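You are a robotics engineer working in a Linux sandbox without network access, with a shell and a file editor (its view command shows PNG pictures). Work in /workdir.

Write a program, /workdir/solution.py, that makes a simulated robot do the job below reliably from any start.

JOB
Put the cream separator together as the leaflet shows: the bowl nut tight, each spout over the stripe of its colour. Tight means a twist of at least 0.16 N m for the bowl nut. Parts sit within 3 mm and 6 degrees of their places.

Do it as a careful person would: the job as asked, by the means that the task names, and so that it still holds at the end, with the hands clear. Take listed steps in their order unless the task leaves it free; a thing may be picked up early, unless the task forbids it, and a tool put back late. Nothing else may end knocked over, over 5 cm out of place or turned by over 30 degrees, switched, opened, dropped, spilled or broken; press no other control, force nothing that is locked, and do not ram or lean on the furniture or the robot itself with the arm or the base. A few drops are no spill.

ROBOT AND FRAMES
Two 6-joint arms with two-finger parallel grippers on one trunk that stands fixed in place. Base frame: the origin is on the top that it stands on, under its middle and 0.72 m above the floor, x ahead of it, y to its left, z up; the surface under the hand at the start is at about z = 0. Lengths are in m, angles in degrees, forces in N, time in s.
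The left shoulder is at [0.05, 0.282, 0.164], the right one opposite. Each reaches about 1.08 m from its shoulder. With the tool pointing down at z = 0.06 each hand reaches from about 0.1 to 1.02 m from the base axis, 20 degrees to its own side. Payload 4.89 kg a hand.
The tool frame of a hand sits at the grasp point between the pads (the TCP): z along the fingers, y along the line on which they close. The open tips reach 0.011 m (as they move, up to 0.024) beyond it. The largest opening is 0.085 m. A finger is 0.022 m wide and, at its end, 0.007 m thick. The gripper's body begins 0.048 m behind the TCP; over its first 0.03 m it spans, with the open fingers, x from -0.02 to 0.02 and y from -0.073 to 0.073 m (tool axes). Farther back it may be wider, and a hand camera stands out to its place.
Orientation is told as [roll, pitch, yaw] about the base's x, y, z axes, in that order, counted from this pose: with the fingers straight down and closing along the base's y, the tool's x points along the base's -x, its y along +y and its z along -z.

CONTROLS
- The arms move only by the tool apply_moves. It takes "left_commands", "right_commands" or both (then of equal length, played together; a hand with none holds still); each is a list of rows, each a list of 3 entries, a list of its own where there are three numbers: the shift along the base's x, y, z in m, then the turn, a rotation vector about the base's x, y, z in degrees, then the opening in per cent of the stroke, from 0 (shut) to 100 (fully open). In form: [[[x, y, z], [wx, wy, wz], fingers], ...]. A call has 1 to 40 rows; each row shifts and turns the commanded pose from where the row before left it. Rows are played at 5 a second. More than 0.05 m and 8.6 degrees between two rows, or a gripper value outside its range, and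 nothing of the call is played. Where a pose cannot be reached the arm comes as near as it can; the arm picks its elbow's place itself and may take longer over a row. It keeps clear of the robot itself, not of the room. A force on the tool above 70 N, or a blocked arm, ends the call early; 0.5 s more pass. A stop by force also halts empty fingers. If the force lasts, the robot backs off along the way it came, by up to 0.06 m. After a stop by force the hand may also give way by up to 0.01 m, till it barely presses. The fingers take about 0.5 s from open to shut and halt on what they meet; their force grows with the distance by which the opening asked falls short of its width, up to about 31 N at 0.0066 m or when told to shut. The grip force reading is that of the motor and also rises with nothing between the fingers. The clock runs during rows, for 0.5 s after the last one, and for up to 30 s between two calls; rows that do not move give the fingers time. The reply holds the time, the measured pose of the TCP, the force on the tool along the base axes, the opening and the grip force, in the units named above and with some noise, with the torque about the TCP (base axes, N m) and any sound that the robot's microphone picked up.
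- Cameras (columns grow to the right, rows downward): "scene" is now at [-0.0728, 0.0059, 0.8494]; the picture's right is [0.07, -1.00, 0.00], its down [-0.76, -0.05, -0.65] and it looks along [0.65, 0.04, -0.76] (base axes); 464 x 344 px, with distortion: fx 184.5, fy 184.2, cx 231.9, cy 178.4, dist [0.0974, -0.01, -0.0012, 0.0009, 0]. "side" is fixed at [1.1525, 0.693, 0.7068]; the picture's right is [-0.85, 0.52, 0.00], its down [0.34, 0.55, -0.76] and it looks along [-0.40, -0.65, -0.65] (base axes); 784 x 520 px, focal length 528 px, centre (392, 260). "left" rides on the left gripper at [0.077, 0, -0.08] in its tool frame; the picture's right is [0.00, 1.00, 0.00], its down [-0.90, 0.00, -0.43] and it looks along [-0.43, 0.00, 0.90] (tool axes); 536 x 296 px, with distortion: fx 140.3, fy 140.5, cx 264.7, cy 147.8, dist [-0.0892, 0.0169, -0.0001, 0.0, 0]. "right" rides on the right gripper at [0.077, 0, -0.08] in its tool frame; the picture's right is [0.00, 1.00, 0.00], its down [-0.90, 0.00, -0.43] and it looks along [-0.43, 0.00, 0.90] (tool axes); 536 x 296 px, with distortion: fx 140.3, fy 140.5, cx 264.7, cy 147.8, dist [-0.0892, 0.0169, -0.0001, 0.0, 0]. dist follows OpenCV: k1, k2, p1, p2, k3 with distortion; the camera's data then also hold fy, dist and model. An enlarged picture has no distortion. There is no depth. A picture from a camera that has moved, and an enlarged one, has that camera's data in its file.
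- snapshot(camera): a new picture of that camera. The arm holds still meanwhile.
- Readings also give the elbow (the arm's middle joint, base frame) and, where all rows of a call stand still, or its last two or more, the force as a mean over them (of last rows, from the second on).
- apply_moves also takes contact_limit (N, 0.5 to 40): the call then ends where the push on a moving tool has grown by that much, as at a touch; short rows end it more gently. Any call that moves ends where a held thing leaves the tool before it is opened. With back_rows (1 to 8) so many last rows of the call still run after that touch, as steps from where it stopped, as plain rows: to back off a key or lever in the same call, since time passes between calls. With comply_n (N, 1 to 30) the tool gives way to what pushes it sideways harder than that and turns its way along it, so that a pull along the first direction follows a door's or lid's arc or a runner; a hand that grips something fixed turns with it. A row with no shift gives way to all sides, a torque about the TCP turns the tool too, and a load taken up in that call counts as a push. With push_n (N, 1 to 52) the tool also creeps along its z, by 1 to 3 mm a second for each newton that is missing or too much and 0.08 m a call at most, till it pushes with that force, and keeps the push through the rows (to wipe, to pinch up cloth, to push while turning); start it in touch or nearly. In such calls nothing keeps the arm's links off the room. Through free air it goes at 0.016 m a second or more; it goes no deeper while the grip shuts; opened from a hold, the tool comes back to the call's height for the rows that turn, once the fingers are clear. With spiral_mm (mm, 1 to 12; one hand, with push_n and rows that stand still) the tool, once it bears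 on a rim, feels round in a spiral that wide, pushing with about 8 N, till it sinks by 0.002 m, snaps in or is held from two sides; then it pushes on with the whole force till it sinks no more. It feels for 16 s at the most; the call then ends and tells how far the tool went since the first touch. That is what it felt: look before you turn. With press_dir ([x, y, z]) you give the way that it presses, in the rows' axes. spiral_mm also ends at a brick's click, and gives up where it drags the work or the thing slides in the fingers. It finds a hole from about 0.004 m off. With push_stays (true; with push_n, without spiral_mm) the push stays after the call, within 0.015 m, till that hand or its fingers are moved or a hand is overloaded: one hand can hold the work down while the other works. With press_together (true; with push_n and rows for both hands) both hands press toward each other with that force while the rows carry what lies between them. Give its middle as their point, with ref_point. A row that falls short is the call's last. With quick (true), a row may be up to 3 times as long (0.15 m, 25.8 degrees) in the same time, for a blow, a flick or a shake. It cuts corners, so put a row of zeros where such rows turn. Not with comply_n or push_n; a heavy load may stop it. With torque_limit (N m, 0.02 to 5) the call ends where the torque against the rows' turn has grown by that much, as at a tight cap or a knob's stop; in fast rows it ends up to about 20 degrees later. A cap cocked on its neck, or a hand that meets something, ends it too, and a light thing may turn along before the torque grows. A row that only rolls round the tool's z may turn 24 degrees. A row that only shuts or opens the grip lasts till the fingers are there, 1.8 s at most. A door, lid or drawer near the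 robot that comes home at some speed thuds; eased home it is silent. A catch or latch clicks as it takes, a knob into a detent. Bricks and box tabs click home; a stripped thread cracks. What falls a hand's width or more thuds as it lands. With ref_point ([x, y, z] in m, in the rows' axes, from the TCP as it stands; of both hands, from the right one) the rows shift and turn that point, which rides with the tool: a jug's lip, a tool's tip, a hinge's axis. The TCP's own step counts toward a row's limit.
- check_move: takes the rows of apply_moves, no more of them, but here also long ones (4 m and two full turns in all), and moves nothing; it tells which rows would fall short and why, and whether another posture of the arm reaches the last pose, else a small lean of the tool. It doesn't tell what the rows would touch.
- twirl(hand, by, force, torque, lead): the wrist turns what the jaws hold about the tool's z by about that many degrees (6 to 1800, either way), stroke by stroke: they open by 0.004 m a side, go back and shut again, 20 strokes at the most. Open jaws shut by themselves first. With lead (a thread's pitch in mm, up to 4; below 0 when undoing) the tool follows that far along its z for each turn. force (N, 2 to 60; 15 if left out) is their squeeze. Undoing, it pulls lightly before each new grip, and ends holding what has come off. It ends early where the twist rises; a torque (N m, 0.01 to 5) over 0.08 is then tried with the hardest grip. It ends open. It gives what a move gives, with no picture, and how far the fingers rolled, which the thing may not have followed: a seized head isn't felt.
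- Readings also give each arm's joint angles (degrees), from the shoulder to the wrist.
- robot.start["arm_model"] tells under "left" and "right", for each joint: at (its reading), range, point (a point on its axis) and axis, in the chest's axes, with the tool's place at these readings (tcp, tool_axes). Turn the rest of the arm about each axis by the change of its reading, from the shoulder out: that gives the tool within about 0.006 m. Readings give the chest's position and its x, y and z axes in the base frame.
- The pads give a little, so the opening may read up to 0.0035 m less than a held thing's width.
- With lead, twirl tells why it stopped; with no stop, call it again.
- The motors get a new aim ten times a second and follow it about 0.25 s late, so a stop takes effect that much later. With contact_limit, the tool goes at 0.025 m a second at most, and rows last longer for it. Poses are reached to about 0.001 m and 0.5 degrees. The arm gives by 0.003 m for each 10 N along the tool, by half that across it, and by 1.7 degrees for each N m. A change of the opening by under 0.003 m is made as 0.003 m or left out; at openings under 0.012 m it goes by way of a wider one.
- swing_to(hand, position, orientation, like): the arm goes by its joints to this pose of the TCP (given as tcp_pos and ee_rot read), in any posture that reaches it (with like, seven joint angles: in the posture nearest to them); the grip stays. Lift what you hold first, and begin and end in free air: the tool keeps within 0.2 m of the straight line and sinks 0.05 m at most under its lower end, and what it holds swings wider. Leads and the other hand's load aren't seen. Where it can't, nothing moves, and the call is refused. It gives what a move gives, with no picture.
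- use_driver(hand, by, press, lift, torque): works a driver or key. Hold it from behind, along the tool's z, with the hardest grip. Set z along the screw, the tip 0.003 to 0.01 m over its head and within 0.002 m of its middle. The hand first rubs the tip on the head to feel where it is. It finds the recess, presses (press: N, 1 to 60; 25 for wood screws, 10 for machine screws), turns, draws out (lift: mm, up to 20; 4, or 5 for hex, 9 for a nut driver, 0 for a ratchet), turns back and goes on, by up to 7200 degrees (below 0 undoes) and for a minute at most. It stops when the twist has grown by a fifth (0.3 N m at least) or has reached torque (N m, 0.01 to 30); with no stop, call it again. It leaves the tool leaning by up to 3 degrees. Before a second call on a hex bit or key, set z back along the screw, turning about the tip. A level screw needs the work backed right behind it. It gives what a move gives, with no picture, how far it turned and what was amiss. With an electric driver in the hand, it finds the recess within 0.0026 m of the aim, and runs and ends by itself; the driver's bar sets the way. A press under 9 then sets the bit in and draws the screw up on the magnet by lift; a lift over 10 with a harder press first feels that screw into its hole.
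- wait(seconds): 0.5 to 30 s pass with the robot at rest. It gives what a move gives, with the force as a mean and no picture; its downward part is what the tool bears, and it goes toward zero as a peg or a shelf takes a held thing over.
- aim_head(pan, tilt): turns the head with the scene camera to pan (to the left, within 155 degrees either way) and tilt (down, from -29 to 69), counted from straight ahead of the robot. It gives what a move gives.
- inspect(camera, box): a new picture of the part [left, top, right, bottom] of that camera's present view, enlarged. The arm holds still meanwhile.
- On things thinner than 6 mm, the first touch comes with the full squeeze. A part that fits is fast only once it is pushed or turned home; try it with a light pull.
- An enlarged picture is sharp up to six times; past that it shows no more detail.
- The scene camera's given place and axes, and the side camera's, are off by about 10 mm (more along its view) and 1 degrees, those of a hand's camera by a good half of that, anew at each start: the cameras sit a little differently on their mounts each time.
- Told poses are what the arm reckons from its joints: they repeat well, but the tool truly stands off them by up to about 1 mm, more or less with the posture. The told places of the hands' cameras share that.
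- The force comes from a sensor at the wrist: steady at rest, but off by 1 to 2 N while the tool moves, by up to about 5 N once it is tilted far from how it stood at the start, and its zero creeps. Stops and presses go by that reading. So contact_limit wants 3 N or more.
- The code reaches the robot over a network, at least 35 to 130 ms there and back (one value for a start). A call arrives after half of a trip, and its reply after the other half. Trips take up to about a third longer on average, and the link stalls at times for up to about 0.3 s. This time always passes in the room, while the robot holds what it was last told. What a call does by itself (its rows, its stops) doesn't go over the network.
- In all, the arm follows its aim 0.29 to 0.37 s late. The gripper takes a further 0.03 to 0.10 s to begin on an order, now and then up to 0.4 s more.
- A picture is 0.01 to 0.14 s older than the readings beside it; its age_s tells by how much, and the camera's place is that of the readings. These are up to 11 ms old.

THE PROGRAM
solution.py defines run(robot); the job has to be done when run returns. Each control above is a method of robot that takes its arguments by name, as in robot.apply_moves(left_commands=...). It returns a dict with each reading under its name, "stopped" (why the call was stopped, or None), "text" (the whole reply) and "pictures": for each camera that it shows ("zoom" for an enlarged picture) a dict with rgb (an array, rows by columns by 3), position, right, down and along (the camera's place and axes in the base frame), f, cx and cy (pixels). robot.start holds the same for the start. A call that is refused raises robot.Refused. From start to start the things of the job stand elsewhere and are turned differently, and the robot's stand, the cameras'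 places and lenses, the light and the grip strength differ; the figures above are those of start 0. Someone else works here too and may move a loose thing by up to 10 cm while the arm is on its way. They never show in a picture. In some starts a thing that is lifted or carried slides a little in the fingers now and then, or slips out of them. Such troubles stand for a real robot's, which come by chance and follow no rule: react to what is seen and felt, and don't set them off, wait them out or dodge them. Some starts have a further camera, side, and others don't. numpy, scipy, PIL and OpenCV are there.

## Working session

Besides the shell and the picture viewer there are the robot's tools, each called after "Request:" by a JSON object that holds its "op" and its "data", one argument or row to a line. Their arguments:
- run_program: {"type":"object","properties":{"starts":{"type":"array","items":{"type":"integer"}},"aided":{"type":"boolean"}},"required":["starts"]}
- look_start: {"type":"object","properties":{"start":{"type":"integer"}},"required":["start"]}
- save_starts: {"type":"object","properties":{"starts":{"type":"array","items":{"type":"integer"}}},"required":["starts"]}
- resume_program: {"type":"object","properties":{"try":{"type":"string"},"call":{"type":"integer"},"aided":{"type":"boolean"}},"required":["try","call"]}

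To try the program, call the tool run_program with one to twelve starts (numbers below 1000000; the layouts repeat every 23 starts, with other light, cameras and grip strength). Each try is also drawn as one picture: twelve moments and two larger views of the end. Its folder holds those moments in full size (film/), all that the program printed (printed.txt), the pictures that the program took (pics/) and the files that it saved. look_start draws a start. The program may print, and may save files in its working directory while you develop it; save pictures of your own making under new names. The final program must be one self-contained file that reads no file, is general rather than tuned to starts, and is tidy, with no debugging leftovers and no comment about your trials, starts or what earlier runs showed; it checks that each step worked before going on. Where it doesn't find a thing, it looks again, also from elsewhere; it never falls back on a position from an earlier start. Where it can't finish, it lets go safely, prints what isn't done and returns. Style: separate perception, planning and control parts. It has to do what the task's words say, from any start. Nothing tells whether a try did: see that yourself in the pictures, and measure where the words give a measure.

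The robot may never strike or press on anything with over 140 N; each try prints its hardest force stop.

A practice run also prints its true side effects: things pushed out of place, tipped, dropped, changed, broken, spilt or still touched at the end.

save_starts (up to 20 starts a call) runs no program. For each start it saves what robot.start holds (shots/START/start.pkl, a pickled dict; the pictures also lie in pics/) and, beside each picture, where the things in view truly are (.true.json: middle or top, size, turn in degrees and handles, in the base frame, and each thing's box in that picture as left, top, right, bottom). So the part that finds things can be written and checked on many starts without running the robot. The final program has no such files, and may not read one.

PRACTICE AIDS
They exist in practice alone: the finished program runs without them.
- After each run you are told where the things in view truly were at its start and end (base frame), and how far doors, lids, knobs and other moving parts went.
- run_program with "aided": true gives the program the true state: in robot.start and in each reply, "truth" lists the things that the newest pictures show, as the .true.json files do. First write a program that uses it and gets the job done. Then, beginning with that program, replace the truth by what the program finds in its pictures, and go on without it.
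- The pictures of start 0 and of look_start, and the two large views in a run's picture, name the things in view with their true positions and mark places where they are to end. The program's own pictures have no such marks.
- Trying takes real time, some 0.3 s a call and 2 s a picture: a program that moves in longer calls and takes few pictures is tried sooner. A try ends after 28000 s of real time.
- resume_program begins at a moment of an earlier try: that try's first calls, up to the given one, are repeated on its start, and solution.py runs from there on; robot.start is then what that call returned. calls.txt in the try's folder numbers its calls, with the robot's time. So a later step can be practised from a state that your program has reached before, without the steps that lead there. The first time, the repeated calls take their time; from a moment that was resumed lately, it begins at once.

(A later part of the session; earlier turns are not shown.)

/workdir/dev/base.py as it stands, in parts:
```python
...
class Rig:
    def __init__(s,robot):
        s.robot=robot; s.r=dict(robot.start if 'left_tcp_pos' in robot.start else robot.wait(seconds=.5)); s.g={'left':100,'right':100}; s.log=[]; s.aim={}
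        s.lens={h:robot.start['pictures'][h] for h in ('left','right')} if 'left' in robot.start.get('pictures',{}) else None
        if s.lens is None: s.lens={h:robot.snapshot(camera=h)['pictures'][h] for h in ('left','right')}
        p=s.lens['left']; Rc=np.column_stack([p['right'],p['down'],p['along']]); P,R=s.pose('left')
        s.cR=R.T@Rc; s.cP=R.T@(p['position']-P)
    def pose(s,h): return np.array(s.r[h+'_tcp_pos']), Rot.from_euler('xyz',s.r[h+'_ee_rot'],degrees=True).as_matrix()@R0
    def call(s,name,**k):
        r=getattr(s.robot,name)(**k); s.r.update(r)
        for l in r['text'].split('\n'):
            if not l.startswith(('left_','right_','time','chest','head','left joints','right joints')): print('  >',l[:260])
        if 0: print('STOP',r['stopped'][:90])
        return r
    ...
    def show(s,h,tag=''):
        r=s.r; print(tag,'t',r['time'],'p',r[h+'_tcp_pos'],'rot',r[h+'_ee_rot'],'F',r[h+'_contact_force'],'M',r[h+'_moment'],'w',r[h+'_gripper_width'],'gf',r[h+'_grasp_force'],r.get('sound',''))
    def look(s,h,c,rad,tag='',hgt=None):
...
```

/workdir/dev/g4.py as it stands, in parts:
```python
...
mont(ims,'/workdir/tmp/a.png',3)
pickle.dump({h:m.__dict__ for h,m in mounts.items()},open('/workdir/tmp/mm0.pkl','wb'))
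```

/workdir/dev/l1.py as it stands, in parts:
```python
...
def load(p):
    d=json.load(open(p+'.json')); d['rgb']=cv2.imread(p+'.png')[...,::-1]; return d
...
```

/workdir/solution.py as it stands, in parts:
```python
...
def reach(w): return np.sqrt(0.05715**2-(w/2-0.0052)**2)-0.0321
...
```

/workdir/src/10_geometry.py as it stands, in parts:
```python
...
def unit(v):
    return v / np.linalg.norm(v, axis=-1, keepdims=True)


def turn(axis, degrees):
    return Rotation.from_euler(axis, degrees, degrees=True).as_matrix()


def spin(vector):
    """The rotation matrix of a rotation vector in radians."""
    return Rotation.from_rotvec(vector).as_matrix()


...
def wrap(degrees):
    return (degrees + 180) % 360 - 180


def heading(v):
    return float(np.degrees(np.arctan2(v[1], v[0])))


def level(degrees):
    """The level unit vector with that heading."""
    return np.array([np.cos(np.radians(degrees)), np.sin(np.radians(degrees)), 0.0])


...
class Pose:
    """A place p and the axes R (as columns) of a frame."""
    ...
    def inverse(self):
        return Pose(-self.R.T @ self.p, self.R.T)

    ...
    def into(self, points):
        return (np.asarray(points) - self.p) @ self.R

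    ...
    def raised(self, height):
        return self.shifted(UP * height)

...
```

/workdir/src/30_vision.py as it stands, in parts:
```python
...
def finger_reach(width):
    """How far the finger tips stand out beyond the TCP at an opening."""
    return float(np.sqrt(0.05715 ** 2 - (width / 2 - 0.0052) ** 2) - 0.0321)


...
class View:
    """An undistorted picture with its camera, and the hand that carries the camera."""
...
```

View /workdir/tmp/b.png

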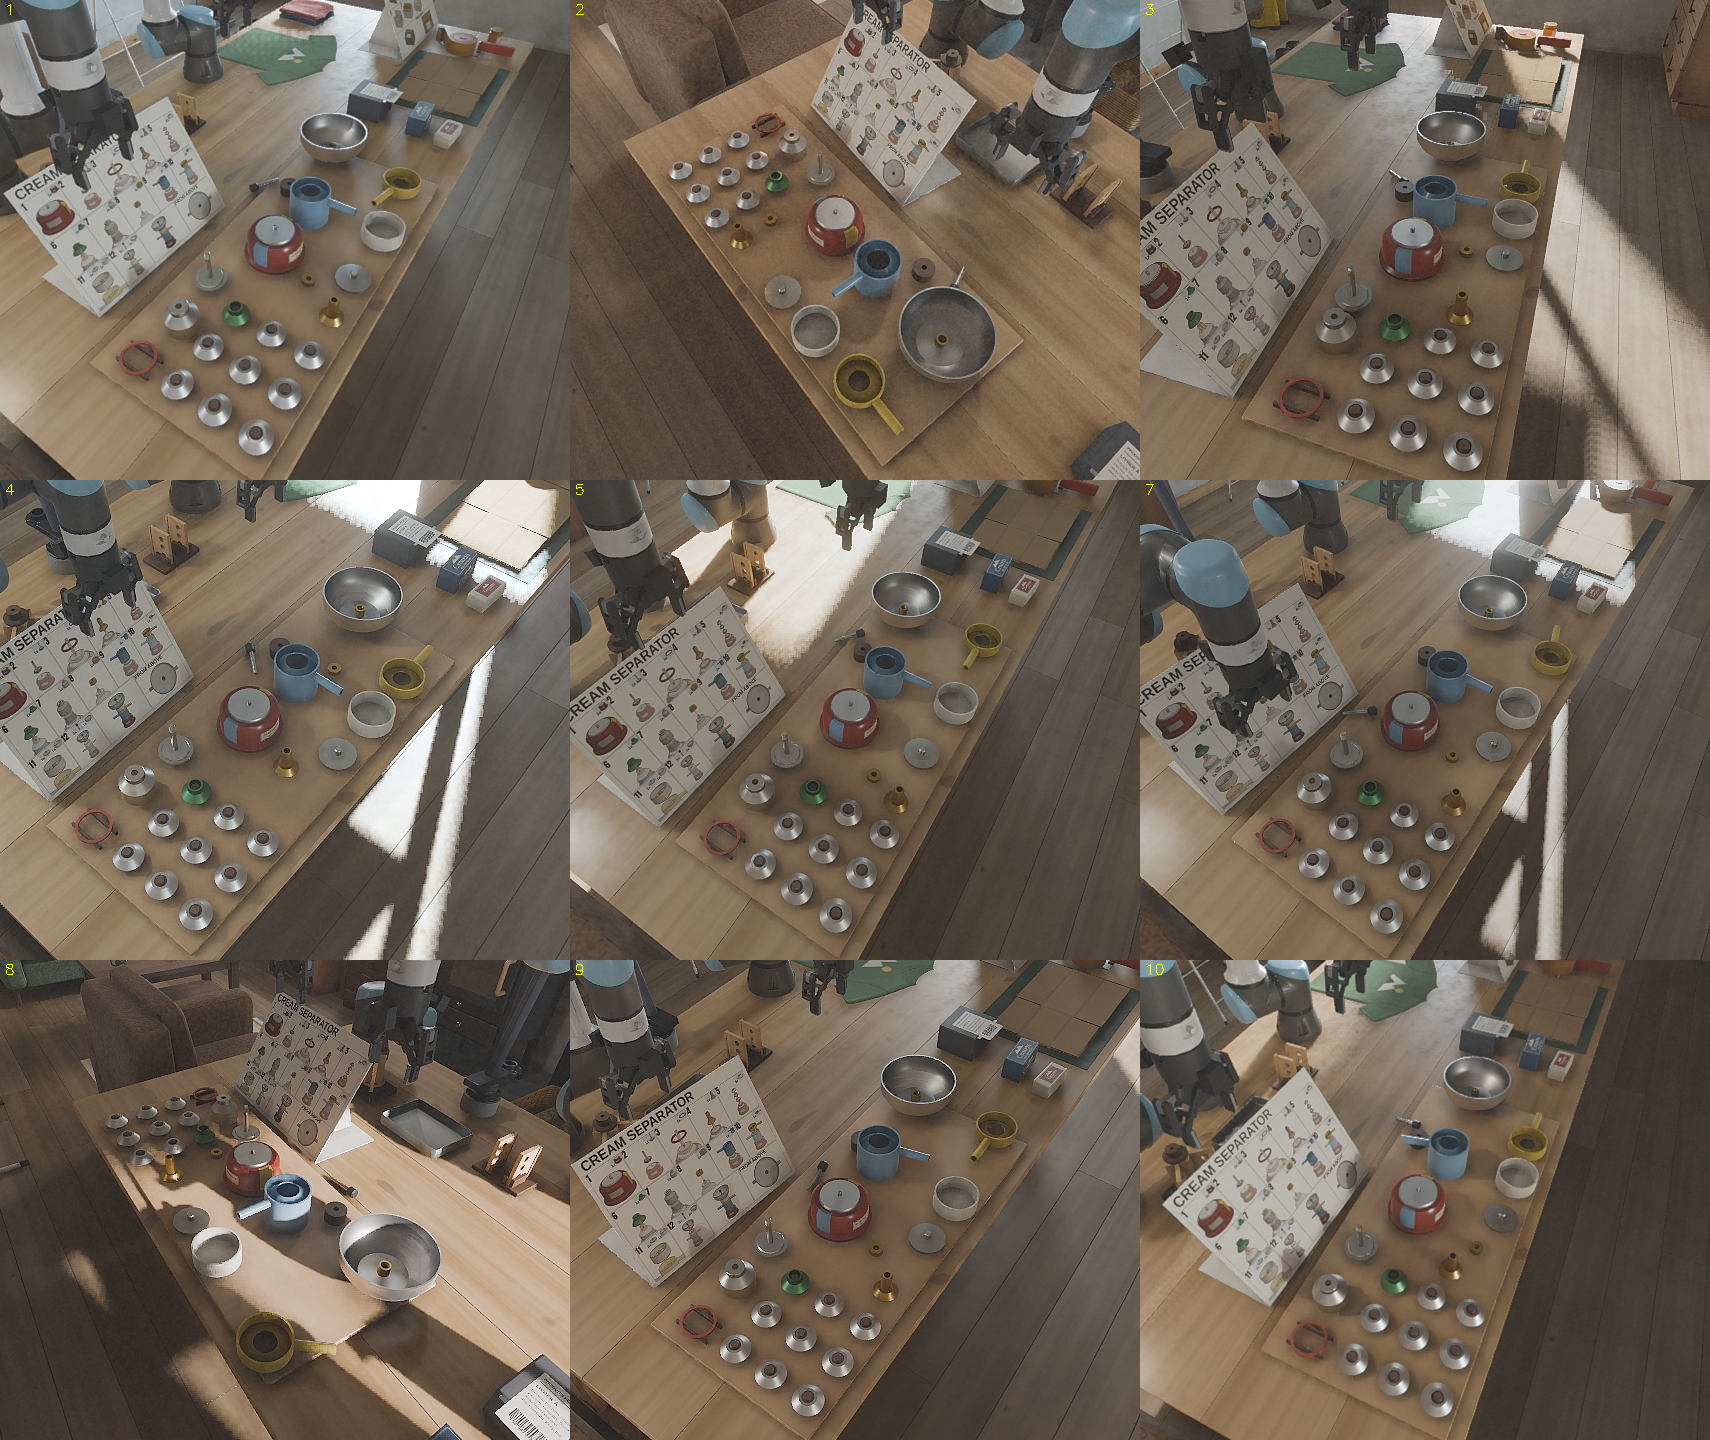

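View /workdir/tmp/a.png

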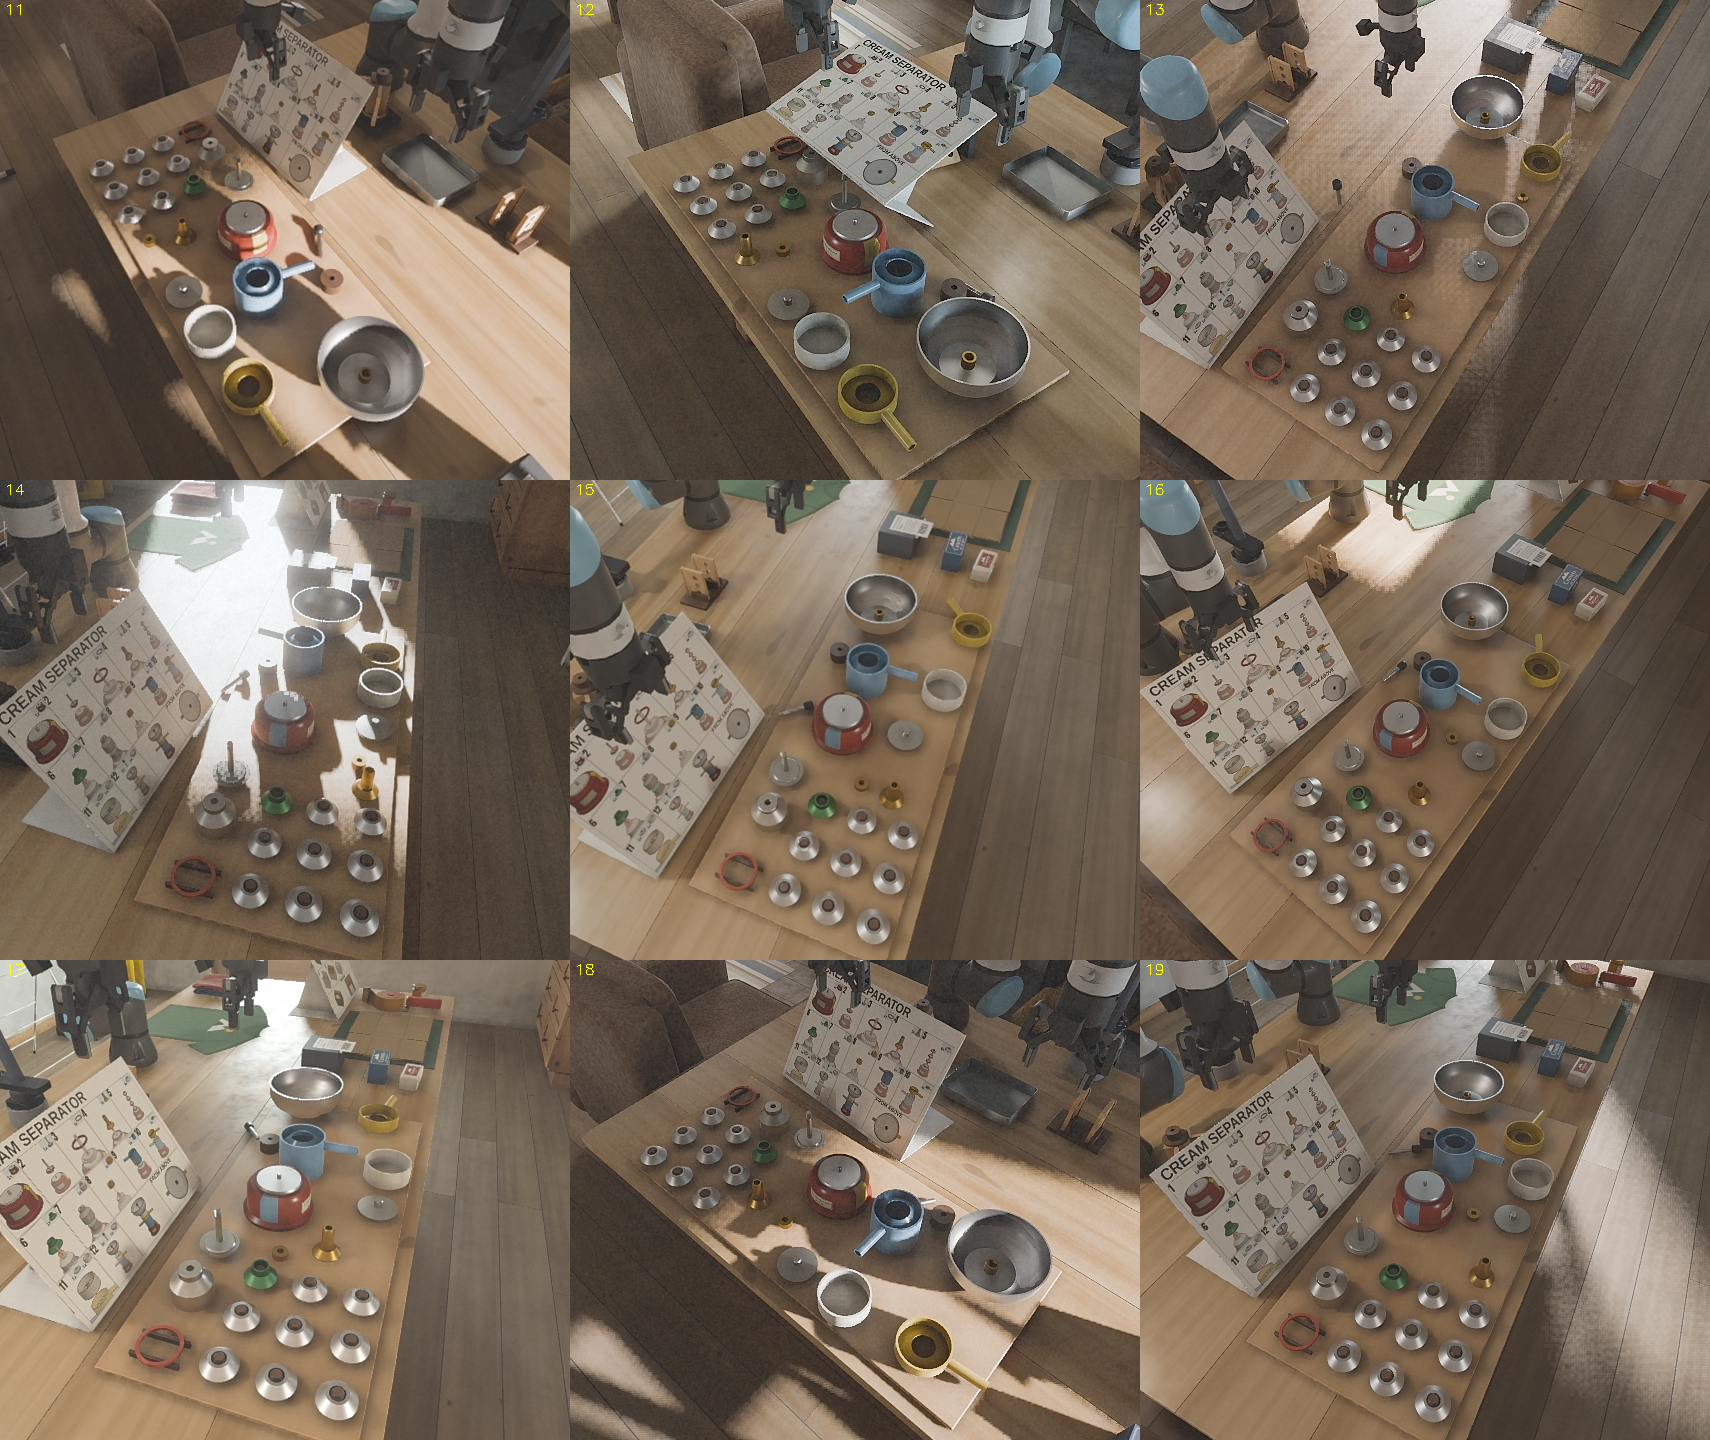

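```bash
cd /workdir; grep -n "leant\|out of reach\|grip t\|^over" runs/006_start0/printed.txt | cut -c1-170 | head -70; python3 - <<'E'
import pickle,json,glob,numpy as np
for s in [0,1,2,3,4,5,7,8,9,10,11,12,13,14,15,16,17,18,19]:
    d=pickle.load(open(f'shots/{s}/start.pkl','rb'))
    T={}
    for f in glob.glob(f'shots/{s}/pics/*.true.json'):
        for t in json.load(open(f))['things']: T[t['name']]=t
    g=T['green top cone']['centre']
    print(s,d['chest position'],np.round(np.array(d['chest axes'])-np.eye(3),3).any(),'L',d['left_tcp_pos'],'R',d['right_tcp_pos'],d['right_ee_rot'],'base',np.round([g[0]-.03,g[1]+.195],3),'tank',T.get('milk tank',{}).get('centre'),'side' in d['pictures'])
E
```

```text
5:  > right hand out of reach, approached as far as the arm can: row 8 (row 8: joint 3 at its end (1 is at the shoulder); short by 0.006 m and 0.0 degrees)
6:  > the right upper arm leant on something, up to 76 N
10:  > the right upper arm leant on something, up to 47 N
14:  > the right upper arm leant on something, up to 46 N
18:  > the right upper arm leant on something, up to 21 N
21:  > right hand out of reach, approached as far as the arm can: row 2 (row 2: joint 3 at its end (1 is at the shoulder); short by 0.02 m and 0.0 degrees)
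22:  > the right upper arm leant on something, up to 71 N
26:  > the right upper arm leant on something, up to 32 N
35:dist grip t 105.4 p [0.8142, -0.1234, 0.0679] rot [0.9, -3.4, 0.5] F [-0.3, 0.6, 1.1] M [-0.09, -0.11, 0.0] w 0.0213 gf 30.9 
40:over t 109.3 p [0.7134, -0.0092, 0.2478] rot [1.1, -3.3, 0.5] F [0.1, -0.4, -2.7] M [0.05, 0.03, 0.0] w 0.0213 gf 30.6 
58:disc grip t 123.0 p [0.7436, -0.2941, 0.0381] rot [0.9, -3.2, 0.5] F [0.0, -0.4, 1.2] M [0.03, -0.01, 0.0] w 0.058 gf 29.4 
63:over t 127.5 p [0.7134, -0.0088, 0.2058] rot [1.0, -3.2, 0.5] F [-0.5, -0.8, -0.5] M [0.12, -0.08, 0.0] w 0.058 gf 29.7 
80:disc grip t 140.4 p [0.7437, -0.3844, 0.0387] rot [0.9, -3.2, 0.5] F [-0.1, -0.2, 0.6] M [-0.01, -0.01, 0.0] w 0.058 gf 30.9 
85:over t 145.3 p [0.7128, -0.0084, 0.2062] rot [1.0, -3.2, 0.5] F [-0.2, -0.4, 0.2] M [0.06, -0.04, -0.01] w 0.058 gf 30.9 
102:disc grip t 157.8 p [0.8285, -0.204, 0.0389] rot [0.9, -3.2, 0.5] F [-0.2, -0.1, 0.7] M [-0.02, -0.03, 0.0] w 0.058 gf 30.2 
107:over t 162.1 p [0.713, -0.0085, 0.2066] rot [1.0, -3.2, 0.5] F [-0.2, -0.6, 0.2] M [0.09, -0.03, -0.01] w 0.058 gf 30.6 
124:disc grip t 176.4 p [0.8283, -0.2943, 0.0394] rot [0.9, -3.2, 0.5] F [-0.2, -0.2, 0.4] M [0.01, -0.03, 0.0] w 0.058 gf 31.3 
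129:over t 180.8 p [0.7129, -0.0087, 0.207] rot [1.0, -3.2, 0.5] F [-0.3, 0.1, -0.3] M [0.0, -0.06, -0.02] w 0.058 gf 30.4 
146:disc grip t 195.6 p [0.828, -0.3838, 0.0398] rot [0.9, -3.2, 0.5] F [0.0, -0.3, 0.5] M [0.01, -0.01, -0.02] w 0.058 gf 30.4 
151:over t 200.5 p [0.7133, -0.0085, 0.2074] rot [1.0, -3.2, 0.5] F [-0.4, 0.2, 0.3] M [-0.03, -0.07, -0.01] w 0.0577 gf 29.5 
160:  > the right upper arm leant on something, up to 39 N
163:  > the right upper arm leant on something, up to 41 N
170:disc grip t 213.7 p [0.9139, -0.2033, 0.0458] rot [0.8, -3.8, 0.5] F [-0.7, -0.5, 10.0] M [-0.16, -0.07, -0.03] w 0.0536 gf 24.2 
175:over t 218.1 p [0.7131, -0.0092, 0.2076] rot [1.0, -3.4, 0.5] F [0.2, 0.1, 0.0] M [0.0, 0.01, -0.01] w 0.0491 gf 17.4 
193:disc grip t 229.0 p [0.9131, -0.294, 0.0391] rot [0.9, -3.4, 0.5] F [-0.6, -0.5, 1.3] M [0.03, -0.09, -0.01] w 0.058 gf 30.3 
198:over t 233.7 p [0.7129, -0.0085, 0.2068] rot [1.0, -3.4, 0.5] F [0.0, -0.4, 0.0] M [0.06, -0.02, -0.02] w 0.058 gf 30.0 
216:disc grip t 247.1 p [0.9135, -0.384, 0.0387] rot [0.9, -3.4, 0.5] F [-0.6, -0.1, 0.9] M [-0.01, -0.08, 0.0] w 0.058 gf 30.4 
221:over t 252.2 p [0.7131, -0.0092, 0.2062] rot [1.0, -3.4, 0.5] F [0.2, -0.6, 0.1] M [0.1, 0.02, -0.01] w 0.058 gf 30.2 
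239:green grip t 264.7 p [0.7433, -0.2041, 0.065] rot [0.9, -3.4, 0.5] F [-0.2, -0.4, 0.5] M [0.03, -0.04, -0.01] w 0.0296 gf 30.8 
244:over t 268.8 p [0.7131, -0.0087, 0.2323] rot [1.0, -3.4, 0.5] F [-0.2, -0.4, -0.3] M [0.08, -0.03, 0.0] w 0.0296 gf 30.1 
262:hood grip t 282.4 p [0.6483, -0.2689, 0.0872] rot [0.9, -3.4, 0.5] F [-0.6, -0.1, 0.3] M [-0.01, -0.09, -0.01] w 0.0387 gf 30.9 
267:over t 286.9 p [0.7132, -0.0089, 0.2673] rot [1.0, -3.4, 0.5] F [-0.4, -0.2, -1.0] M [0.04, -0.06, -0.02] w 0.0387 gf 30.9 
276:  > right hand out of reach, approached as far as the arm can: row 4 (row 4: joint 3 at its end (1 is at the shoulder); short by 0.007 m and 0.0 degrees)
277:  > the right upper arm leant on something, up to 82 N
281:  > the right upper arm leant on something, up to 43 N
288:nut grip t 300.5 p [0.8811, -0.058, 0.0648] rot [1.4, -5.0, 0.5] F [-0.6, 0.0, 0.5] M [0.02, -0.08, 0.0] w 0.0 gf 25.3 
289:  > right hand out of reach, approached as far as the arm can: row 6 (row 6: joint 3 at its end (1 is at the shoulder); short by 0.021 m and 0.0 degrees)
290:  > the right upper arm leant on something, up to 79 N
294:  > the right upper arm leant on something, up to 63 N
297:over t 304.5 p [0.7216, -0.0138, 0.2159] rot [1.7, -6.0, 0.5] F [0.5, -0.1, 0.1] M [0.03, 0.04, -0.01] w 0.0 gf 25.2 
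0 [0.0002, -0.0001, 0.1639] False L [0.6198, 0.2447, 0.2837] R [0.5896, -0.2105, 0.2922] [0.0, -0.1, 0.0] base [ 0.721 -0.011] tank [0.681, 0.34, 0.05] True
1 [0.0001, 0.0, 0.1638] False L [0.4648, 0.0986, 0.3561] R [0.608, -0.4637, 0.3477] [0.0, 0.0, 0.0] base [ 0.771 -0.21 ] tank [0.701, 0.205, 0.05] True
2 [0.0, 0.0002, 0.164] False L [0.5406, 0.1488, 0.3448] R [0.4663, -0.3119, 0.32] [0.0, 0.0, 0.0] base [ 0.721 -0.111] tank [0.721, 0.234, 0.05] True
3 [0.0002, -0.0001, 0.1641] False L [0.5423, 0.1433, 0.3463] R [0.5091, -0.2362, 0.3724] [0.0, 0.0, 0.0] base [ 0.721 -0.06 ] tank [0.689, 0.373, 0.05] True
4 [-0.0, -0.0001, 0.1642] False L [0.5377, 0.1604, 0.3278] R [0.57, -0.2851, 0.3708] [0.1, -0.1, 0.0] base [ 0.721 -0.11 ] tank [0.708, 0.309, 0.05] True
5 [-0.0001, -0.0001, 0.1639] False L [0.5709, 0.1987, 0.3095] R [0.482, -0.2869, 0.3792] [0.0, 0.0, -0.1] base [ 0.721 -0.06 ] tank [0.652, 0.339, 0.05] True
7 [-0.0, -0.0001, 0.1642] False L [0.5223, 0.2056, 0.3655] R [0.6085, -0.3331, 0.2785] [0.0, 0.0, 0.0] base [ 0.721 -0.06 ] tank [0.693, 0.378, 0.05] True
8 [0.0001, -0.0, 0.164] False L [0.5451, 0.1332, 0.3398] R [0.4939, -0.2641, 0.3321] [0.1, -0.1, 0.0] base [ 0.721 -0.061] tank [0.654, 0.316, 0.05] True
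9 [0.0002, -0.0001, 0.1641] False L [0.5597, 0.0418, 0.3398] R [0.4943, -0.4171, 0.3575] [0.0, 0.0, 0.1] base [ 0.771 -0.211] tank [0.712, 0.203, 0.05] True
10 [-0.0003, -0.0001, 0.1639] False L [0.4646, 0.0975, 0.3734] R [0.4486, -0.3373, 0.3783] [0.0, 0.0, 0.0] base [ 0.721 -0.11 ] tank [0.711, 0.322, 0.05] True
11 [-0.0, 0.0001, 0.164] False L [0.4663, 0.0907, 0.3729] R [0.5463, -0.3159, 0.2761] [0.0, 0.1, 0.0] base [ 0.721 -0.11 ] tank [0.709, 0.293, 0.05] True
12 [0.0001, 0.0001, 0.164] False L [0.5566, 0.0702, 0.3751] R [0.6167, -0.3379, 0.3293] [0.0, 0.0, 0.1] base [ 0.671 -0.111] tank [0.671, 0.234, 0.05] True
13 [0.0001, 0.0, 0.1641] False L [0.5909, 0.211, 0.2787] R [0.5769, -0.2943, 0.3862] [0.0, -0.1, 0.0] base [ 0.721 -0.01 ] tank [0.71, 0.43, 0.05] True
14 [-0.0, 0.0001, 0.1638] False L [0.5392, 0.154, 0.3784] R [0.3889, -0.2719, 0.3206] [0.2, 0.1, -0.1] base [ 0.721 -0.11 ] tank [0.741, 0.315, 0.05] True
15 [0.0001, -0.0, 0.1639] False L [0.56, 0.0304, 0.3502] R [0.5787, -0.512, 0.3723] [0.0, 0.0, 0.0] base [ 0.771 -0.211] tank [0.737, 0.153, 0.05] True
16 [0.0001, -0.0001, 0.1639] False L [0.5477, 0.1216, 0.3573] R [0.5058, -0.3863, 0.3268] [-0.1, -0.1, 0.1] base [ 0.771 -0.21 ] tank [0.714, 0.195, 0.05] True
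17 [-0.0001, -0.0, 0.164] False L [0.5517, 0.1029, 0.2883] R [0.4787, -0.2913, 0.3753] [0.0, 0.0, 0.1] base [ 0.721 -0.161] tank [0.665, 0.246, 0.05] True
18 [-0.0, 0.0001, 0.1642] False L [0.5584, 0.0573, 0.35] R [0.535, -0.4223, 0.2868] [0.0, 0.0, 0.0] base [ 0.771 -0.211] tank [0.724, 0.129, 0.05] True
19 [-0.0, -0.0, 0.164] False L [0.5597, 0.039, 0.3124] R [0.4698, -0.363, 0.3649] [0.0, -0.1, 0.0] base [ 0.771 -0.211] tank [0.709, 0.183, 0.05] True
```

```bash
cd /workdir
cat > src/50_arm.py <<'E'
# --------------------------------------------------------------------------- planning: the arms

DOWN = np.diag([-1.0, 1.0, -1.0])


def tool_axes(yaw, pitch=0.0, roll=0.0):
    """The axes of a tool that points down. A pitch above 0 leans the fingers away from the camera."""
    return turn("z", yaw) @ spin(np.radians([roll, -pitch, 0])) @ DOWN


def tool_angles(R):
    """The yaw, pitch and roll that tool_axes takes to these axes."""
    _, _, z, w = Rotation.from_matrix(R @ DOWN).as_quat()
    yaw = wrap(2 * np.degrees(np.arctan2(z, w)))
    lean = Rotation.from_matrix(turn("z", -yaw) @ R @ DOWN).as_rotvec(degrees=True)
    return np.array([yaw, -lean[1], lean[0]])


class Arm:
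    """The kinematics of one arm with its elbow up, measured off the robot's own model."""

    def __init__(self, model, chest):
        point, axis = np.array(model["point"]) + chest, np.array(model["axis"])
        self.root, side = point[0], axis[1]
        centre = point[5] + axis[5] * ((point[6] - point[5]) @ axis[5])
        flat = point - np.outer((point - self.root) @ side, side)
        self.upper, self.fore = np.linalg.norm(flat[3] - flat[1]), np.linalg.norm(flat[4] - flat[3])
        self.upper_offset, self.fore_offset, self.offset = (np.array([point[1], point[3], centre]) - self.root) @ side
        self.wrist = np.linalg.norm(centre - point[5])
        self.hand = np.linalg.norm(np.array(model["tcp"]) + chest - centre)
        self.roll_range = model["range"][6][1]

    def bearing(self, tool):
        """The heading of the arm's plane with the tool at that pose."""
        centre = tool.p - tool.axis * self.hand - self.root
        return heading(centre) - np.degrees(np.arcsin(np.clip(self.offset / np.hypot(*centre[:2]), -1, 1)))

    def posture(self, tool):
        """The links as (one end, other end, radius), the wrist's roll and the reach that is left."""
        bearing = self.bearing(tool)
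        out, side = level(bearing), level(bearing + 90)
        centre = tool.p - tool.axis * self.hand
        across = np.cross(tool.axis, side)
        forward = unit(across)
        wrist = centre - forward * self.wrist
        target = wrist - side * self.offset - self.root
        span = np.linalg.norm(target)
        spare = self.upper + self.fore - span if np.linalg.norm(across) > 0.4 and span > 0.3 else -1.0
        opening = np.arccos(np.clip((self.upper ** 2 + span ** 2 - self.fore ** 2) / (2 * self.upper * span), -1, 1))
        rise = np.arctan2(target[2], target @ out) + opening
        elbow = self.root + self.upper * (out * np.cos(rise) + UP * np.sin(rise))
        inner = side * np.sign(self.offset)
        links = [(self.root + side * self.upper_offset, elbow + side * self.upper_offset, 0.056),
                 (elbow + side * self.upper_offset + inner * 0.02, elbow, 0.062),
                 (elbow + side * self.fore_offset, self.root + target + side * self.fore_offset, 0.045),
                 (self.root + target - inner * 0.02, wrist, 0.047),
                 (wrist - forward * 0.02, centre, 0.047),
                 (centre - tool.axis * 0.02, tool.p - tool.axis * 0.125, 0.047)]
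        roll = np.degrees(np.arctan2(-tool.R[:, 1] @ forward, tool.R[:, 1] @ np.cross(forward, tool.axis)))
        return links, roll, spare

    def reaches(self, tool, spare=0.006):
        _, roll, left = self.posture(tool)
        return left > spare and abs(roll) < self.roll_range - 4

    def glide(self, a, b, shift=0.045, swing=8.0):
        """Tool poses after a up to b, turning the way round that the wrist's range allows."""
        ends = np.array([tool_angles(a.R), tool_angles(b.R)])
        for angles, tool in zip(ends, (a, b)):
            straight = self.bearing(tool) + self.posture(tool)[1]
            angles[0] = straight + wrap(angles[0] - straight)
        turning = np.linalg.norm(ends[1] - ends[0])
        count = max(1, int(np.ceil(max(np.linalg.norm(b.p - a.p) / shift, turning / swing) - 1e-9)))
        return [Pose(a.p + (b.p - a.p) * s, tool_axes(*(ends[0] + (ends[1] - ends[0]) * s)))
                for s in np.arange(1, count + 1) / count]
E
cat > dev/load.py <<'E'
import glob,pickle,sys
for _f in sorted(glob.glob('/workdir/src/*.py')): exec(compile(open(_f).read(),_f,'exec'))
E
cat > dev/t1.py <<'E'
exec(open('/workdir/dev/load.py').read())
for s in (0,1,14):
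    d=pickle.load(open(f'shots/{s}/start.pkl','rb'))
    for h in ('left','right'):
        A=Arm(d['arm_model'][h],np.array(d['chest position']))
        t=Pose(d[h+'_tcp_pos'],Rotation.from_euler('xyz',d[h+'_ee_rot'],degrees=True).as_matrix()@DOWN)
        L,roll,sp=A.posture(t)
        print(h,np.round([A.upper,A.fore,A.upper_offset,A.fore_offset,A.offset,A.wrist,A.hand],4),'elbow',np.round(L[2][0],4),d[h+'_elbow'],'roll',round(roll,1),d[h+'_joint angles'][6],'bearing',round(A.bearing(t),1),round(sp,3))
print(tool_angles(tool_axes(170,-40,10)),tool_angles(tool_axes(-100,30,-5)))
def clear(t):
    L,roll,sp=A.posture(t); P=np.c_[np.full(100,.395),np.linspace(-.498,-.059,100),np.full(100,.266)]
    a,b,r=L[0]; u=np.clip((P-a)@(b-a)/((b-a)@(b-a)),0,1); return round(np.linalg.norm(P-a-u[:,None]*(b-a),axis=1).min(),4),round(sp,4)
for p,r in [([0.9139, -0.2033, 0.0458],[0.8, -3.8, 0.5]),([0.9131, -0.294, 0.0391],[0.9, -3.4, 0.5]),([0.8811, -0.058, 0.0648],[1.4, -5.0, 0.5]),([0.9139, -0.2033, 0.23],[0.8, -3.4, 0.5])]:
    print(clear(Pose(p,Rotation.from_euler('xyz',r,degrees=True).as_matrix()@DOWN)))
print(A.posture(Pose([.6,-.3,.2],tool_axes(40,20)))[1],A.bearing(Pose([.6,-.3,.2],tool_axes(40,20))))
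E
python3 dev/t1.py
```

```text
left [ 0.4251  0.392  -0.138  -0.007  -0.134   0.1     0.2421] elbow [0.1422 0.4069 0.5808] [0.142, 0.407, 0.5809] roll 4.2 4.2 bearing -4.2 0.223
right [0.425  0.3921 0.138  0.007  0.134  0.1    0.2421] elbow [ 0.1227 -0.4043  0.5841] [0.1231, -0.4039, 0.584] roll -8.0 8.0 bearing 8.0 0.232
left [ 0.4251  0.392  -0.138  -0.007  -0.134   0.1     0.242 ] elbow [0.0643 0.4106 0.5888] [0.064, 0.411, 0.5889] roll 23.5 23.5 bearing -23.4 0.227
right [0.425  0.392  0.138  0.007  0.134  0.0999 0.2421] elbow [ 0.1013 -0.4265  0.5868] [0.101, -0.427, 0.5869] roll 18.7 -18.6 bearing -18.7 0.209
left [ 0.425   0.392  -0.138  -0.007  -0.134   0.1     0.2421] elbow [0.0982 0.4027 0.5868] [0.0979, 0.4031, 0.5868] roll 14.9 14.9 bearing -14.9 0.188
right [0.4251 0.392  0.138  0.007  0.134  0.1    0.242 ] elbow [-0.0973 -0.4191  0.5587] [-0.0971, -0.4191, 0.5591] roll -2.4 2.4 bearing 2.3 0.354
[170. -40.  10.] [-100.   30.   -5.]
(np.float64(0.0789), np.float64(0.0538))
(np.float64(0.0882), np.float64(0.0717))
(np.float64(0.0836), np.float64(0.0399))
(np.float64(0.065), np.float64(0.0032))
46.42037643987295 -8.196275869800278
```

```bash
cd /workdir; cat > src/70_hand.py <<'E'
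# --------------------------------------------------------------------------- control: one hand

STROKE = 0.0853


class Hand:
    """One arm's gripper and camera. It keeps track of the pose and the opening that were ordered."""

    def __init__(self, robot, side, readings):
        self.robot, self.side, self.readings = robot, side, readings
        self.arm = Arm(readings["arm_model"][side], np.array(readings["chest position"]))
        self.aim, self.opening = self.pose, STROKE
        self.lens = robot.snapshot(camera=side)["pictures"][side]
        self.told_camera = self.pose.inverse() * View(self.lens).told
        self.mount = Pose()

    def reading(self, name):
        return np.array(self.readings[f"{self.side}_{name}"])

    @property
    def pose(self):
        turned = Rotation.from_euler("xyz", self.reading("ee_rot"), degrees=True).as_matrix()
        return Pose(self.reading("tcp_pos"), turned @ DOWN)

    @property
    def width(self):
        return float(self.reading("gripper_width"))

    @property
    def force(self):
        return self.reading("contact_force")

    def call(self, control, **arguments):
        reply = getattr(self.robot, control)(**arguments)
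        self.readings.update(reply)
        return reply

    def play(self, path, opening=None, rest=0, **options):
        """Moves through the poses of a path, one to a row. Returns why it stopped short, or None."""
        if opening is not None:
            self.opening = min(max(opening, 0.0), STROKE)
        poses = [self.aim, *path]
        poses += poses[-1:] * rest
        rows = [[(b.p - a.p).tolist(), Rotation.from_matrix(b.R @ a.R.T).as_rotvec(degrees=True).tolist(),
                 100 * self.opening / STROKE] for a, b in zip(poses, poses[1:])]
        for first in range(0, len(rows), 40):
            reply = self.call("apply_moves", **{f"{self.side}_commands": rows[first:first + 40]}, **options)
            if reply["stopped"] or "out of reach" in reply["text"]:
                self.aim = self.pose
                return reply["stopped"] or "out of reach"
        self.aim = self.pose if "push_n" in options or "comply_n" in options else poses[-1]
        return None

    def go(self, *goals, step=0.045, **options):
        """Moves in straight lines from goal to goal."""
        path = [self.aim]
        for goal in goals:
            path += self.arm.glide(path[-1], goal, step)
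        return self.play(path[1:], **options)

    def fingers(self, opening):
        """Moves the fingers alone and returns the opening that they reach."""
        self.play([], opening, rest=1)
        return self.width

    def picture(self, points):
        """An enlarged picture of the part of the camera's view that holds the points, or None."""
        q = (self.pose * self.told_camera * self.mount).into(points)
        q = q[q[:, 2] > 0.02]
        if not len(q):
            return None
        flat, (k1, k2) = q[:, :2] / q[:, 2:], self.lens.get("dist", (0, 0))[:2]
        square = np.minimum((flat ** 2).sum(1, keepdims=True), 5)
        uv = flat * (1 + k1 * square + k2 * square ** 2) * self.lens["f"] + [self.lens["cx"], self.lens["cy"]]
        size = np.shape(self.lens["rgb"])[1::-1]
        low, high = np.clip(uv.min(0) - 2, 0, size), np.clip(uv.max(0) + 3, 0, size)
        if (high - low).min() < 10:
            return None
        reply = self.robot.inspect(camera=self.side, box=[int(x) for x in (*low, *high)])
        return View(reply["pictures"]["zoom"], self.mount, self.pose, self.width)
E
cat > dev/exp.py <<'E'
"experiment harness on top of src"
exec(open('/workdir/dev/load.py').read())
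import cv2
A=np.array
def drum(c,rad,hgt):
    a=np.linspace(0,2*np.pi,16); return np.vstack([np.c_[rad*np.cos(a),rad*np.sin(a),a*0+z] for z in(-hgt,hgt)])+c
class Loud:
    def __init__(s,robot): s.r=robot; s.start=robot.start; s.Refused=robot.Refused; s.seen=set(); s.truth={}; s.n=0
    def __getattr__(s,name):
        def f(**k):
            r=getattr(s.r,name)(**k); s.n+=1
            for l in r['text'].split('\n'):
                if name not in('inspect','snapshot') and not l.startswith(('left_','right_','time','chest','head','left joints','right joints','stops so','hardest')): print('  >',l[:200].replace("the commanded pose now lies on the row's line, as far along as the tool got",''))
            for t in r.get('truth') or []: s.truth[t['name']]=t
            return r
        return f
class X:
    def __init__(s,robot,start=0):
        s.robot=Loud(robot); rd=dict(pickle.load(open(f'/workdir/shots/{start}/start.pkl','rb'))); s.sidecam=rd['pictures']['side']; rd.update(robot.wait(seconds=.5)); s.rd=rd
        s.L,s.R=Hand(s.robot,'left',rd),Hand(s.robot,'right',rd); s.log=[]
        for h in (s.L,s.R): h.opening=STROKE if h.width>.084 else (h.width if h.reading('grasp_force')<8 else 0)
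        if start==0:
            m=pickle.load(open('/workdir/tmp/mm0.pkl','rb'))
            for h in (s.L,s.R): h.mount=Pose(m[h.side].p,m[h.side].R)
    def show(s,h,tag=''):
        print(tag,f"t {s.rd['time']} n {s.robot.n} p",h.reading('tcp_pos'),'rot',np.round(tool_angles(h.pose.R),1),'F',h.force,'M',h.reading('moment'),'w',h.width,'gf',h.reading('grasp_force'))
    def look(s,h,c,rad,tag='',hgt=None):
        v=h.picture(drum(A(c),rad,rad if hgt is None else hgt))
        if v is not None: s.keep(v,tag,h.side)
        return v
    def keep(s,v,tag,side):
        s.log.append(dict(tag=tag,hand=side,tcp=v.tool and (v.tool.p,v.tool.R),w=v.width,pic=dict(rgb=v.rgb.astype(np.uint8),position=v.told.p,right=v.told.R[:,0],down=v.told.R[:,1],along=v.told.R[:,2],f=v.f,cx=v.centre[0]+.5,cy=v.centre[1]+.5),
            tools={h.side:(h.pose.p,h.pose.R,h.width) for h in (s.L,s.R)}))
    def side(s,c,rad,tag=''):
        L=s.sidecam; Rc=np.column_stack([L['right'],L['down'],L['along']]); q=(A(c)-L['position'])@Rc
        uv=q[:2]/q[2]*L['f']+[L['cx'],L['cy']]; m=rad/q[2]*L['f']+10
        z=s.robot.inspect(camera='side',box=[int(max(0,uv[0]-m)),int(max(0,uv[1]-m)),int(min(784,uv[0]+m)),int(min(520,uv[1]+m))])
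        s.keep(View(z['pictures']['zoom']),tag,'side')
    def tr(s,*names):
        for n in names:
            t=s.robot.truth.get(n)
            if t: print('   truth',n,t['centre'],'tilt',t['tilt'],'yaw',t['yaw'],'z',t['foot_top_z'],t['size'])
    def save(s): pickle.dump(s.log,open('log.pkl','wb'))
import __main__; __main__.Pose=Pose
E
python3 - <<'E'
exec(open('/workdir/dev/load.py').read())
m=pickle.load(open('/workdir/tmp/mm0.pkl','rb')); print({k:(v.p,v.R) for k,v in m.items()})
E
```

```text
Traceback (most recent call last):
  File "<stdin>", line 2, in <module>
AttributeError: 'dict' object has no attribute 'p'
```

```bash
cd /workdir; python3 - <<'E'
exec(open('/workdir/dev/load.py').read())
m=pickle.load(open('/workdir/tmp/mm0.pkl','rb')); print(m)
E
cat dev/g3.py | tail -8; cat dev/l1.py
```

```text
{'right': {'p': array([-0.00305385, -0.0017674 ,  0.01064707]), 'R': array([[ 0.99991094, -0.00913499,  0.00972916],
       [ 0.00919219,  0.99994063, -0.00585106],
       [-0.00967513,  0.00593997,  0.99993555]])}, 'left': {'p': array([ 0.00161851, -0.00345448,  0.00399025]), 'R': array([[ 0.99988387,  0.00135036,  0.01518   ],
       [-0.00140573,  0.9999924 ,  0.00363777],
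       [-0.01517498, -0.00365869,  0.99987816]])}}
    for step in (span/3,span/9,span/27):
        g=grid(step*3,step)[:,:2]+c; s=[rzmap(vs[:6],q,rs,zs,1.5).max() for q in g]; c=g[np.argmax(s)]
    return c
ims=[]
for n,c,r0,r1,z0,z1 in [('blue',[.726,.139],.042,.05,.09,.1),('tank',[.681,.34],.088,.094,.085,.095),('stand',[.635,.19],.02,.03,.03,.05),('float',[.92,.06],.035,.043,.012,.03),('chamber',[.925,.175],.042,.05,.04,.065),('yellow',[.92,.34],.042,.05,.03,.05)]:
    c=centre(V(n),np.array(c),np.arange(r0,r1,.001),np.arange(z0,z1,.001),.018)
    ims.append(rzpic(V(n),c,r1+.004,z1,n))
mont(ims,'/workdir/tmp/a.png',3)
exec(open('/workdir/dev/geo.py').read())
import json
def load(p):
    d=json.load(open(p+'.json')); d['rgb']=cv2.imread(p+'.png')[...,::-1]; return d
v=View(load('runs/002_start0/pics/001_zoom'))
def ray(v,u): return v.camera.R@np.r_[(np.array(u)-v.centre)/v.f,1]
def onz(v,u,z): r=ray(v,u); return v.camera.p+r*(z-v.camera.p[2])/r[2]
a,b,c=onz(v,(425,510),0),onz(v,(170,292),0),onz(v,(600,440),0); print(a,b,c,np.linalg.norm(a-b))
r=ray(v,(613,158)); n=unit(b-a); t=(a-v.camera.p)@n/(r@n); print(v.camera.p+r*t)
print(v.project(np.array([[.6563,-.2706,.0737],[.6644,-.1319,.106]])))
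```

```bash
cd /workdir; sed -i "s/Pose(m\[h.side\].p,m\[h.side\].R)/Pose(**m[h.side])/; /^import __main__/d" dev/exp.py
cat > solution.py <<'E'
exec(open('/workdir/dev/exp.py').read())
def run(robot):
    x=X(robot); h=x.R; B=A([.7212,-.0106,0])
    x.show(h,'start')
    # leaflet views + gripper views
    for p,yaw,pitch in [((.74,-.25,.3),160,0),((.72,-.1,.33),170,15),((.62,-.3,.42),165,0),((.62,-.45,.40),-165,0)]:
        h.go(Pose(p,tool_axes(yaw,pitch)),opening=STROKE,rest=1); x.look(h,[.45,-.28,.13],.27,'leaf',.14)
    for yaw in (-30,60,150):
        h.go(Pose((.74,-.15,.25),tool_axes(yaw)),opening=.03,rest=1); x.side([.74,-.15,.34],.12,'grip')
    # ring by its wall
    c=A([.6552,-.3855,.022]); c[0]=.6564
    R=tool_axes(-90,-40); corner=A([-.011,0,finger_reach(.005)-.0007])
    def at(c): return Pose(c+A([-.03275,0,-.0015])-R@corner,R)
    h.go(at(c).raised(.15),opening=.016); h.go(at(c).raised(.02),rest=1); x.look(h,c,.045,'ring',.005)
    h.go(at(c),step=.005,rest=1); x.show(h,'at'); x.side(c,.045,'ring'); x.look(h,c,.045,'ring',.005)
    h.fingers(0); x.show(h,'shut'); x.look(h,c,.045,'ring',.005)
    h.go(at(c).raised(.04),step=.01,rest=2); x.show(h,'lift'); x.look(h,c+UP*.04,.045,'ring',.01); x.side(c+UP*.04,.045,'ring'); x.tr('rubber ring')
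    h.go(at(c).raised(.19),at(B+UP*.21),step=.03,rest=2); x.look(h,B+UP*.2,.045,'ring',.02); x.side(B+UP*.19,.045,'ring'); x.tr('rubber ring')
    h.go(at(B+UP*.125),step=.01,rest=1); x.show(h,'low'); x.look(h,B+UP*.115,.045,'ring',.015); x.side(B+UP*.13,.045,'ring'); x.tr('rubber ring')
    h.go(at(B+UP*.104),step=.003,contact_limit=3); x.show(h,'down'); print('ring bottom',.104+h.pose.p[2]-at(B+UP*.104).p[2]); x.look(h,B+UP*.11,.045,'ring',.01); x.side(B+UP*.11,.04,'ring'); x.tr('rubber ring')
    h.go(h.aim.raised(.001)); h.fingers(.014); x.look(h,B+UP*.11,.045,'ring',.01)
    h.go(h.aim.raised(.03),step=.01,rest=1); x.look(h,B+UP*.11,.045,'ring',.01); x.side(B+UP*.11,.04,'ring'); x.tr('rubber ring','bowl foot')
    h.go(h.aim.raised(.1))
    x.save()
E
```

```text
(no output)
```

Request:
{"op": "resume_program", "data": {
  "try": "005_start0",
  "call": 56,
  "aided": true
}}

```text
start 0: the program ran to its end; ended at 137 s after 45 calls; force stops 0; side effects: none; picture: runs/007_start0/film.png
truly, at the start (base frame, m): bowl foot middle [0.664, -0.132, 0.058], turned -93.0 degrees; brass distributor middle [0.822, -0.125, 0.039], turned -15.0 degrees; cone disc middle [0.921, -0.386, 0.03], turned 90.0 degrees; cone disc middle [0.921, -0.296, 0.03], turned 90.0 degrees; rubber ring middle [0.656, -0.386, 0.025], turned 90.0 degrees; cone disc middle [0.921, -0.206, 0.03], turned 90.0 degrees; cone disc middle [0.836, -0.386, 0.03], turned 90.0 degrees; cone disc middle [0.836, -0.296, 0.03], turned 90.0 degrees; bowl hood middle [0.656, -0.271, 0.042], turned 90.0 degrees; cone disc middle [0.836, -0.206, 0.03], turned 90.0 degrees; cone disc middle [0.751, -0.386, 0.03], turned 90.0 degrees; cone disc middle [0.751, -0.296, 0.03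], turned 90.0 degrees; milk tank middle [0.681, 0.34, 0.05], turned 68.0 degrees; green top cone middle [0.751, -0.206, 0.036], turned 90.0 degrees; blue milk spout middle [0.76, 0.139, 0.053], turned 0.0 degrees; tap stopper middle [0.571, 0.088, 0.015], turned 72.0 degrees
truly, at the end (base frame, m): bowl foot middle [0.721, -0.011, 0.134], turned -93.0 degrees; brass distributor middle [0.822, -0.125, 0.039], turned -15.0 degrees; cone disc middle [0.921, -0.385, 0.03], turned 90.0 degrees; cone disc middle [0.921, -0.295, 0.03], turned 90.0 degrees; rubber ring middle [0.721, -0.016, 0.107], turned 82.0 degrees; cone disc middle [0.921, -0.205, 0.03], turned 90.0 degrees; cone disc middle [0.836, -0.385, 0.03], turned 90.0 degrees; cone disc middle [0.836, -0.295, 0.03], turned 90.0 degrees; bowl hood middle [0.656, -0.27, 0.042], turned 90.0 degrees; cone disc middle [0.836, -0.205, 0.03], turned 90.0 degrees; cone disc middle [0.751, -0.385, 0.03], turned 90.0 degrees; cone disc middle [0.751, -0.295, 0.03], turned 90.0 degrees; milk tank middle [0.681, 0.34, 0.05], turned 68.0 degrees; green top cone middle [0.751, -0.205, 0.036], turned 90.0 degrees; blue milk spout middle [0.761, 0.14, 0.053], turned 0.0 degrees; tap stopper middle [0.571, 0.088, 0.015], turned 72.0 degrees
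start t 76.2 n 2 p [ 0.7207 -0.0104  0.2301] rot [ 0.  -0.2 -0.1] F [-0.5  0.  -0.5] M [ 0.   -0.06 -0.02] w 0.0848 gf 0.1
at t 117.6 n 21 p [ 0.6233 -0.3949  0.0473] rot [-90.  -39.8  -0.1] F [-0.7 -0.6 -0.1] M [ 0.04 -0.11  0.  ] w 0.0156 gf 0.0
shut t 118.9 n 24 p [ 0.6233 -0.3949  0.0473] rot [-90.  -39.8  -0.1] F [-1.  -0.2  0. ] M [ 0.   -0.14 -0.03] w 0.0057 gf 28.6
lift t 121.0 n 26 p [ 0.6231 -0.3946  0.087 ] rot [-90.  -39.8  -0.1] F [-0.5 -0.7 -0.9] M [ 0.13 -0.08 -0.02] w 0.0057 gf 28.5
   truth rubber ring [0.655, -0.39, 0.065] tilt 2 yaw 82.0 z [0.061, 0.069] [0.071, 0.071, 0.005]
   truth rubber ring [0.721, -0.016, 0.213] tilt 2 yaw 82.0 z [0.209, 0.217] [0.071, 0.071, 0.005]
low t 128.9 n 32 p [ 0.6884 -0.0201  0.1496] rot [-90.  -39.9  -0.1] F [-0.8 -0.8 -0.4] M [ 0.09 -0.12 -0.03] w 0.0052 gf 28.9
   truth rubber ring [0.721, -0.016, 0.128] tilt 2 yaw 82.0 z [0.124, 0.132] [0.071, 0.071, 0.005]
  > stopped in row 7 (right hand): the force on the tool changed by as much as was asked; 
down t 131.4 n 35 p [ 0.6884 -0.0202  0.1317] rot [-90.  -39.9   0. ] F [-0.6 -0.6  0.2] M [ 0.07 -0.11  0.  ] w 0.0052 gf 28.3
ring bottom 0.1075250393494323
   truth rubber ring [0.721, -0.016, 0.11] tilt 2 yaw 82.0 z [0.106, 0.114] [0.071, 0.071, 0.005]
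   truth rubber ring [0.721, -0.016, 0.107] tilt 4 yaw 82.0 z [0.101, 0.112] [0.071, 0.071, 0.005]
   truth bowl foot [0.721, -0.011, 0.134] tilt 0 yaw -93.0 z [0.086, 0.182] [0.072, 0.072, 0.096]
```

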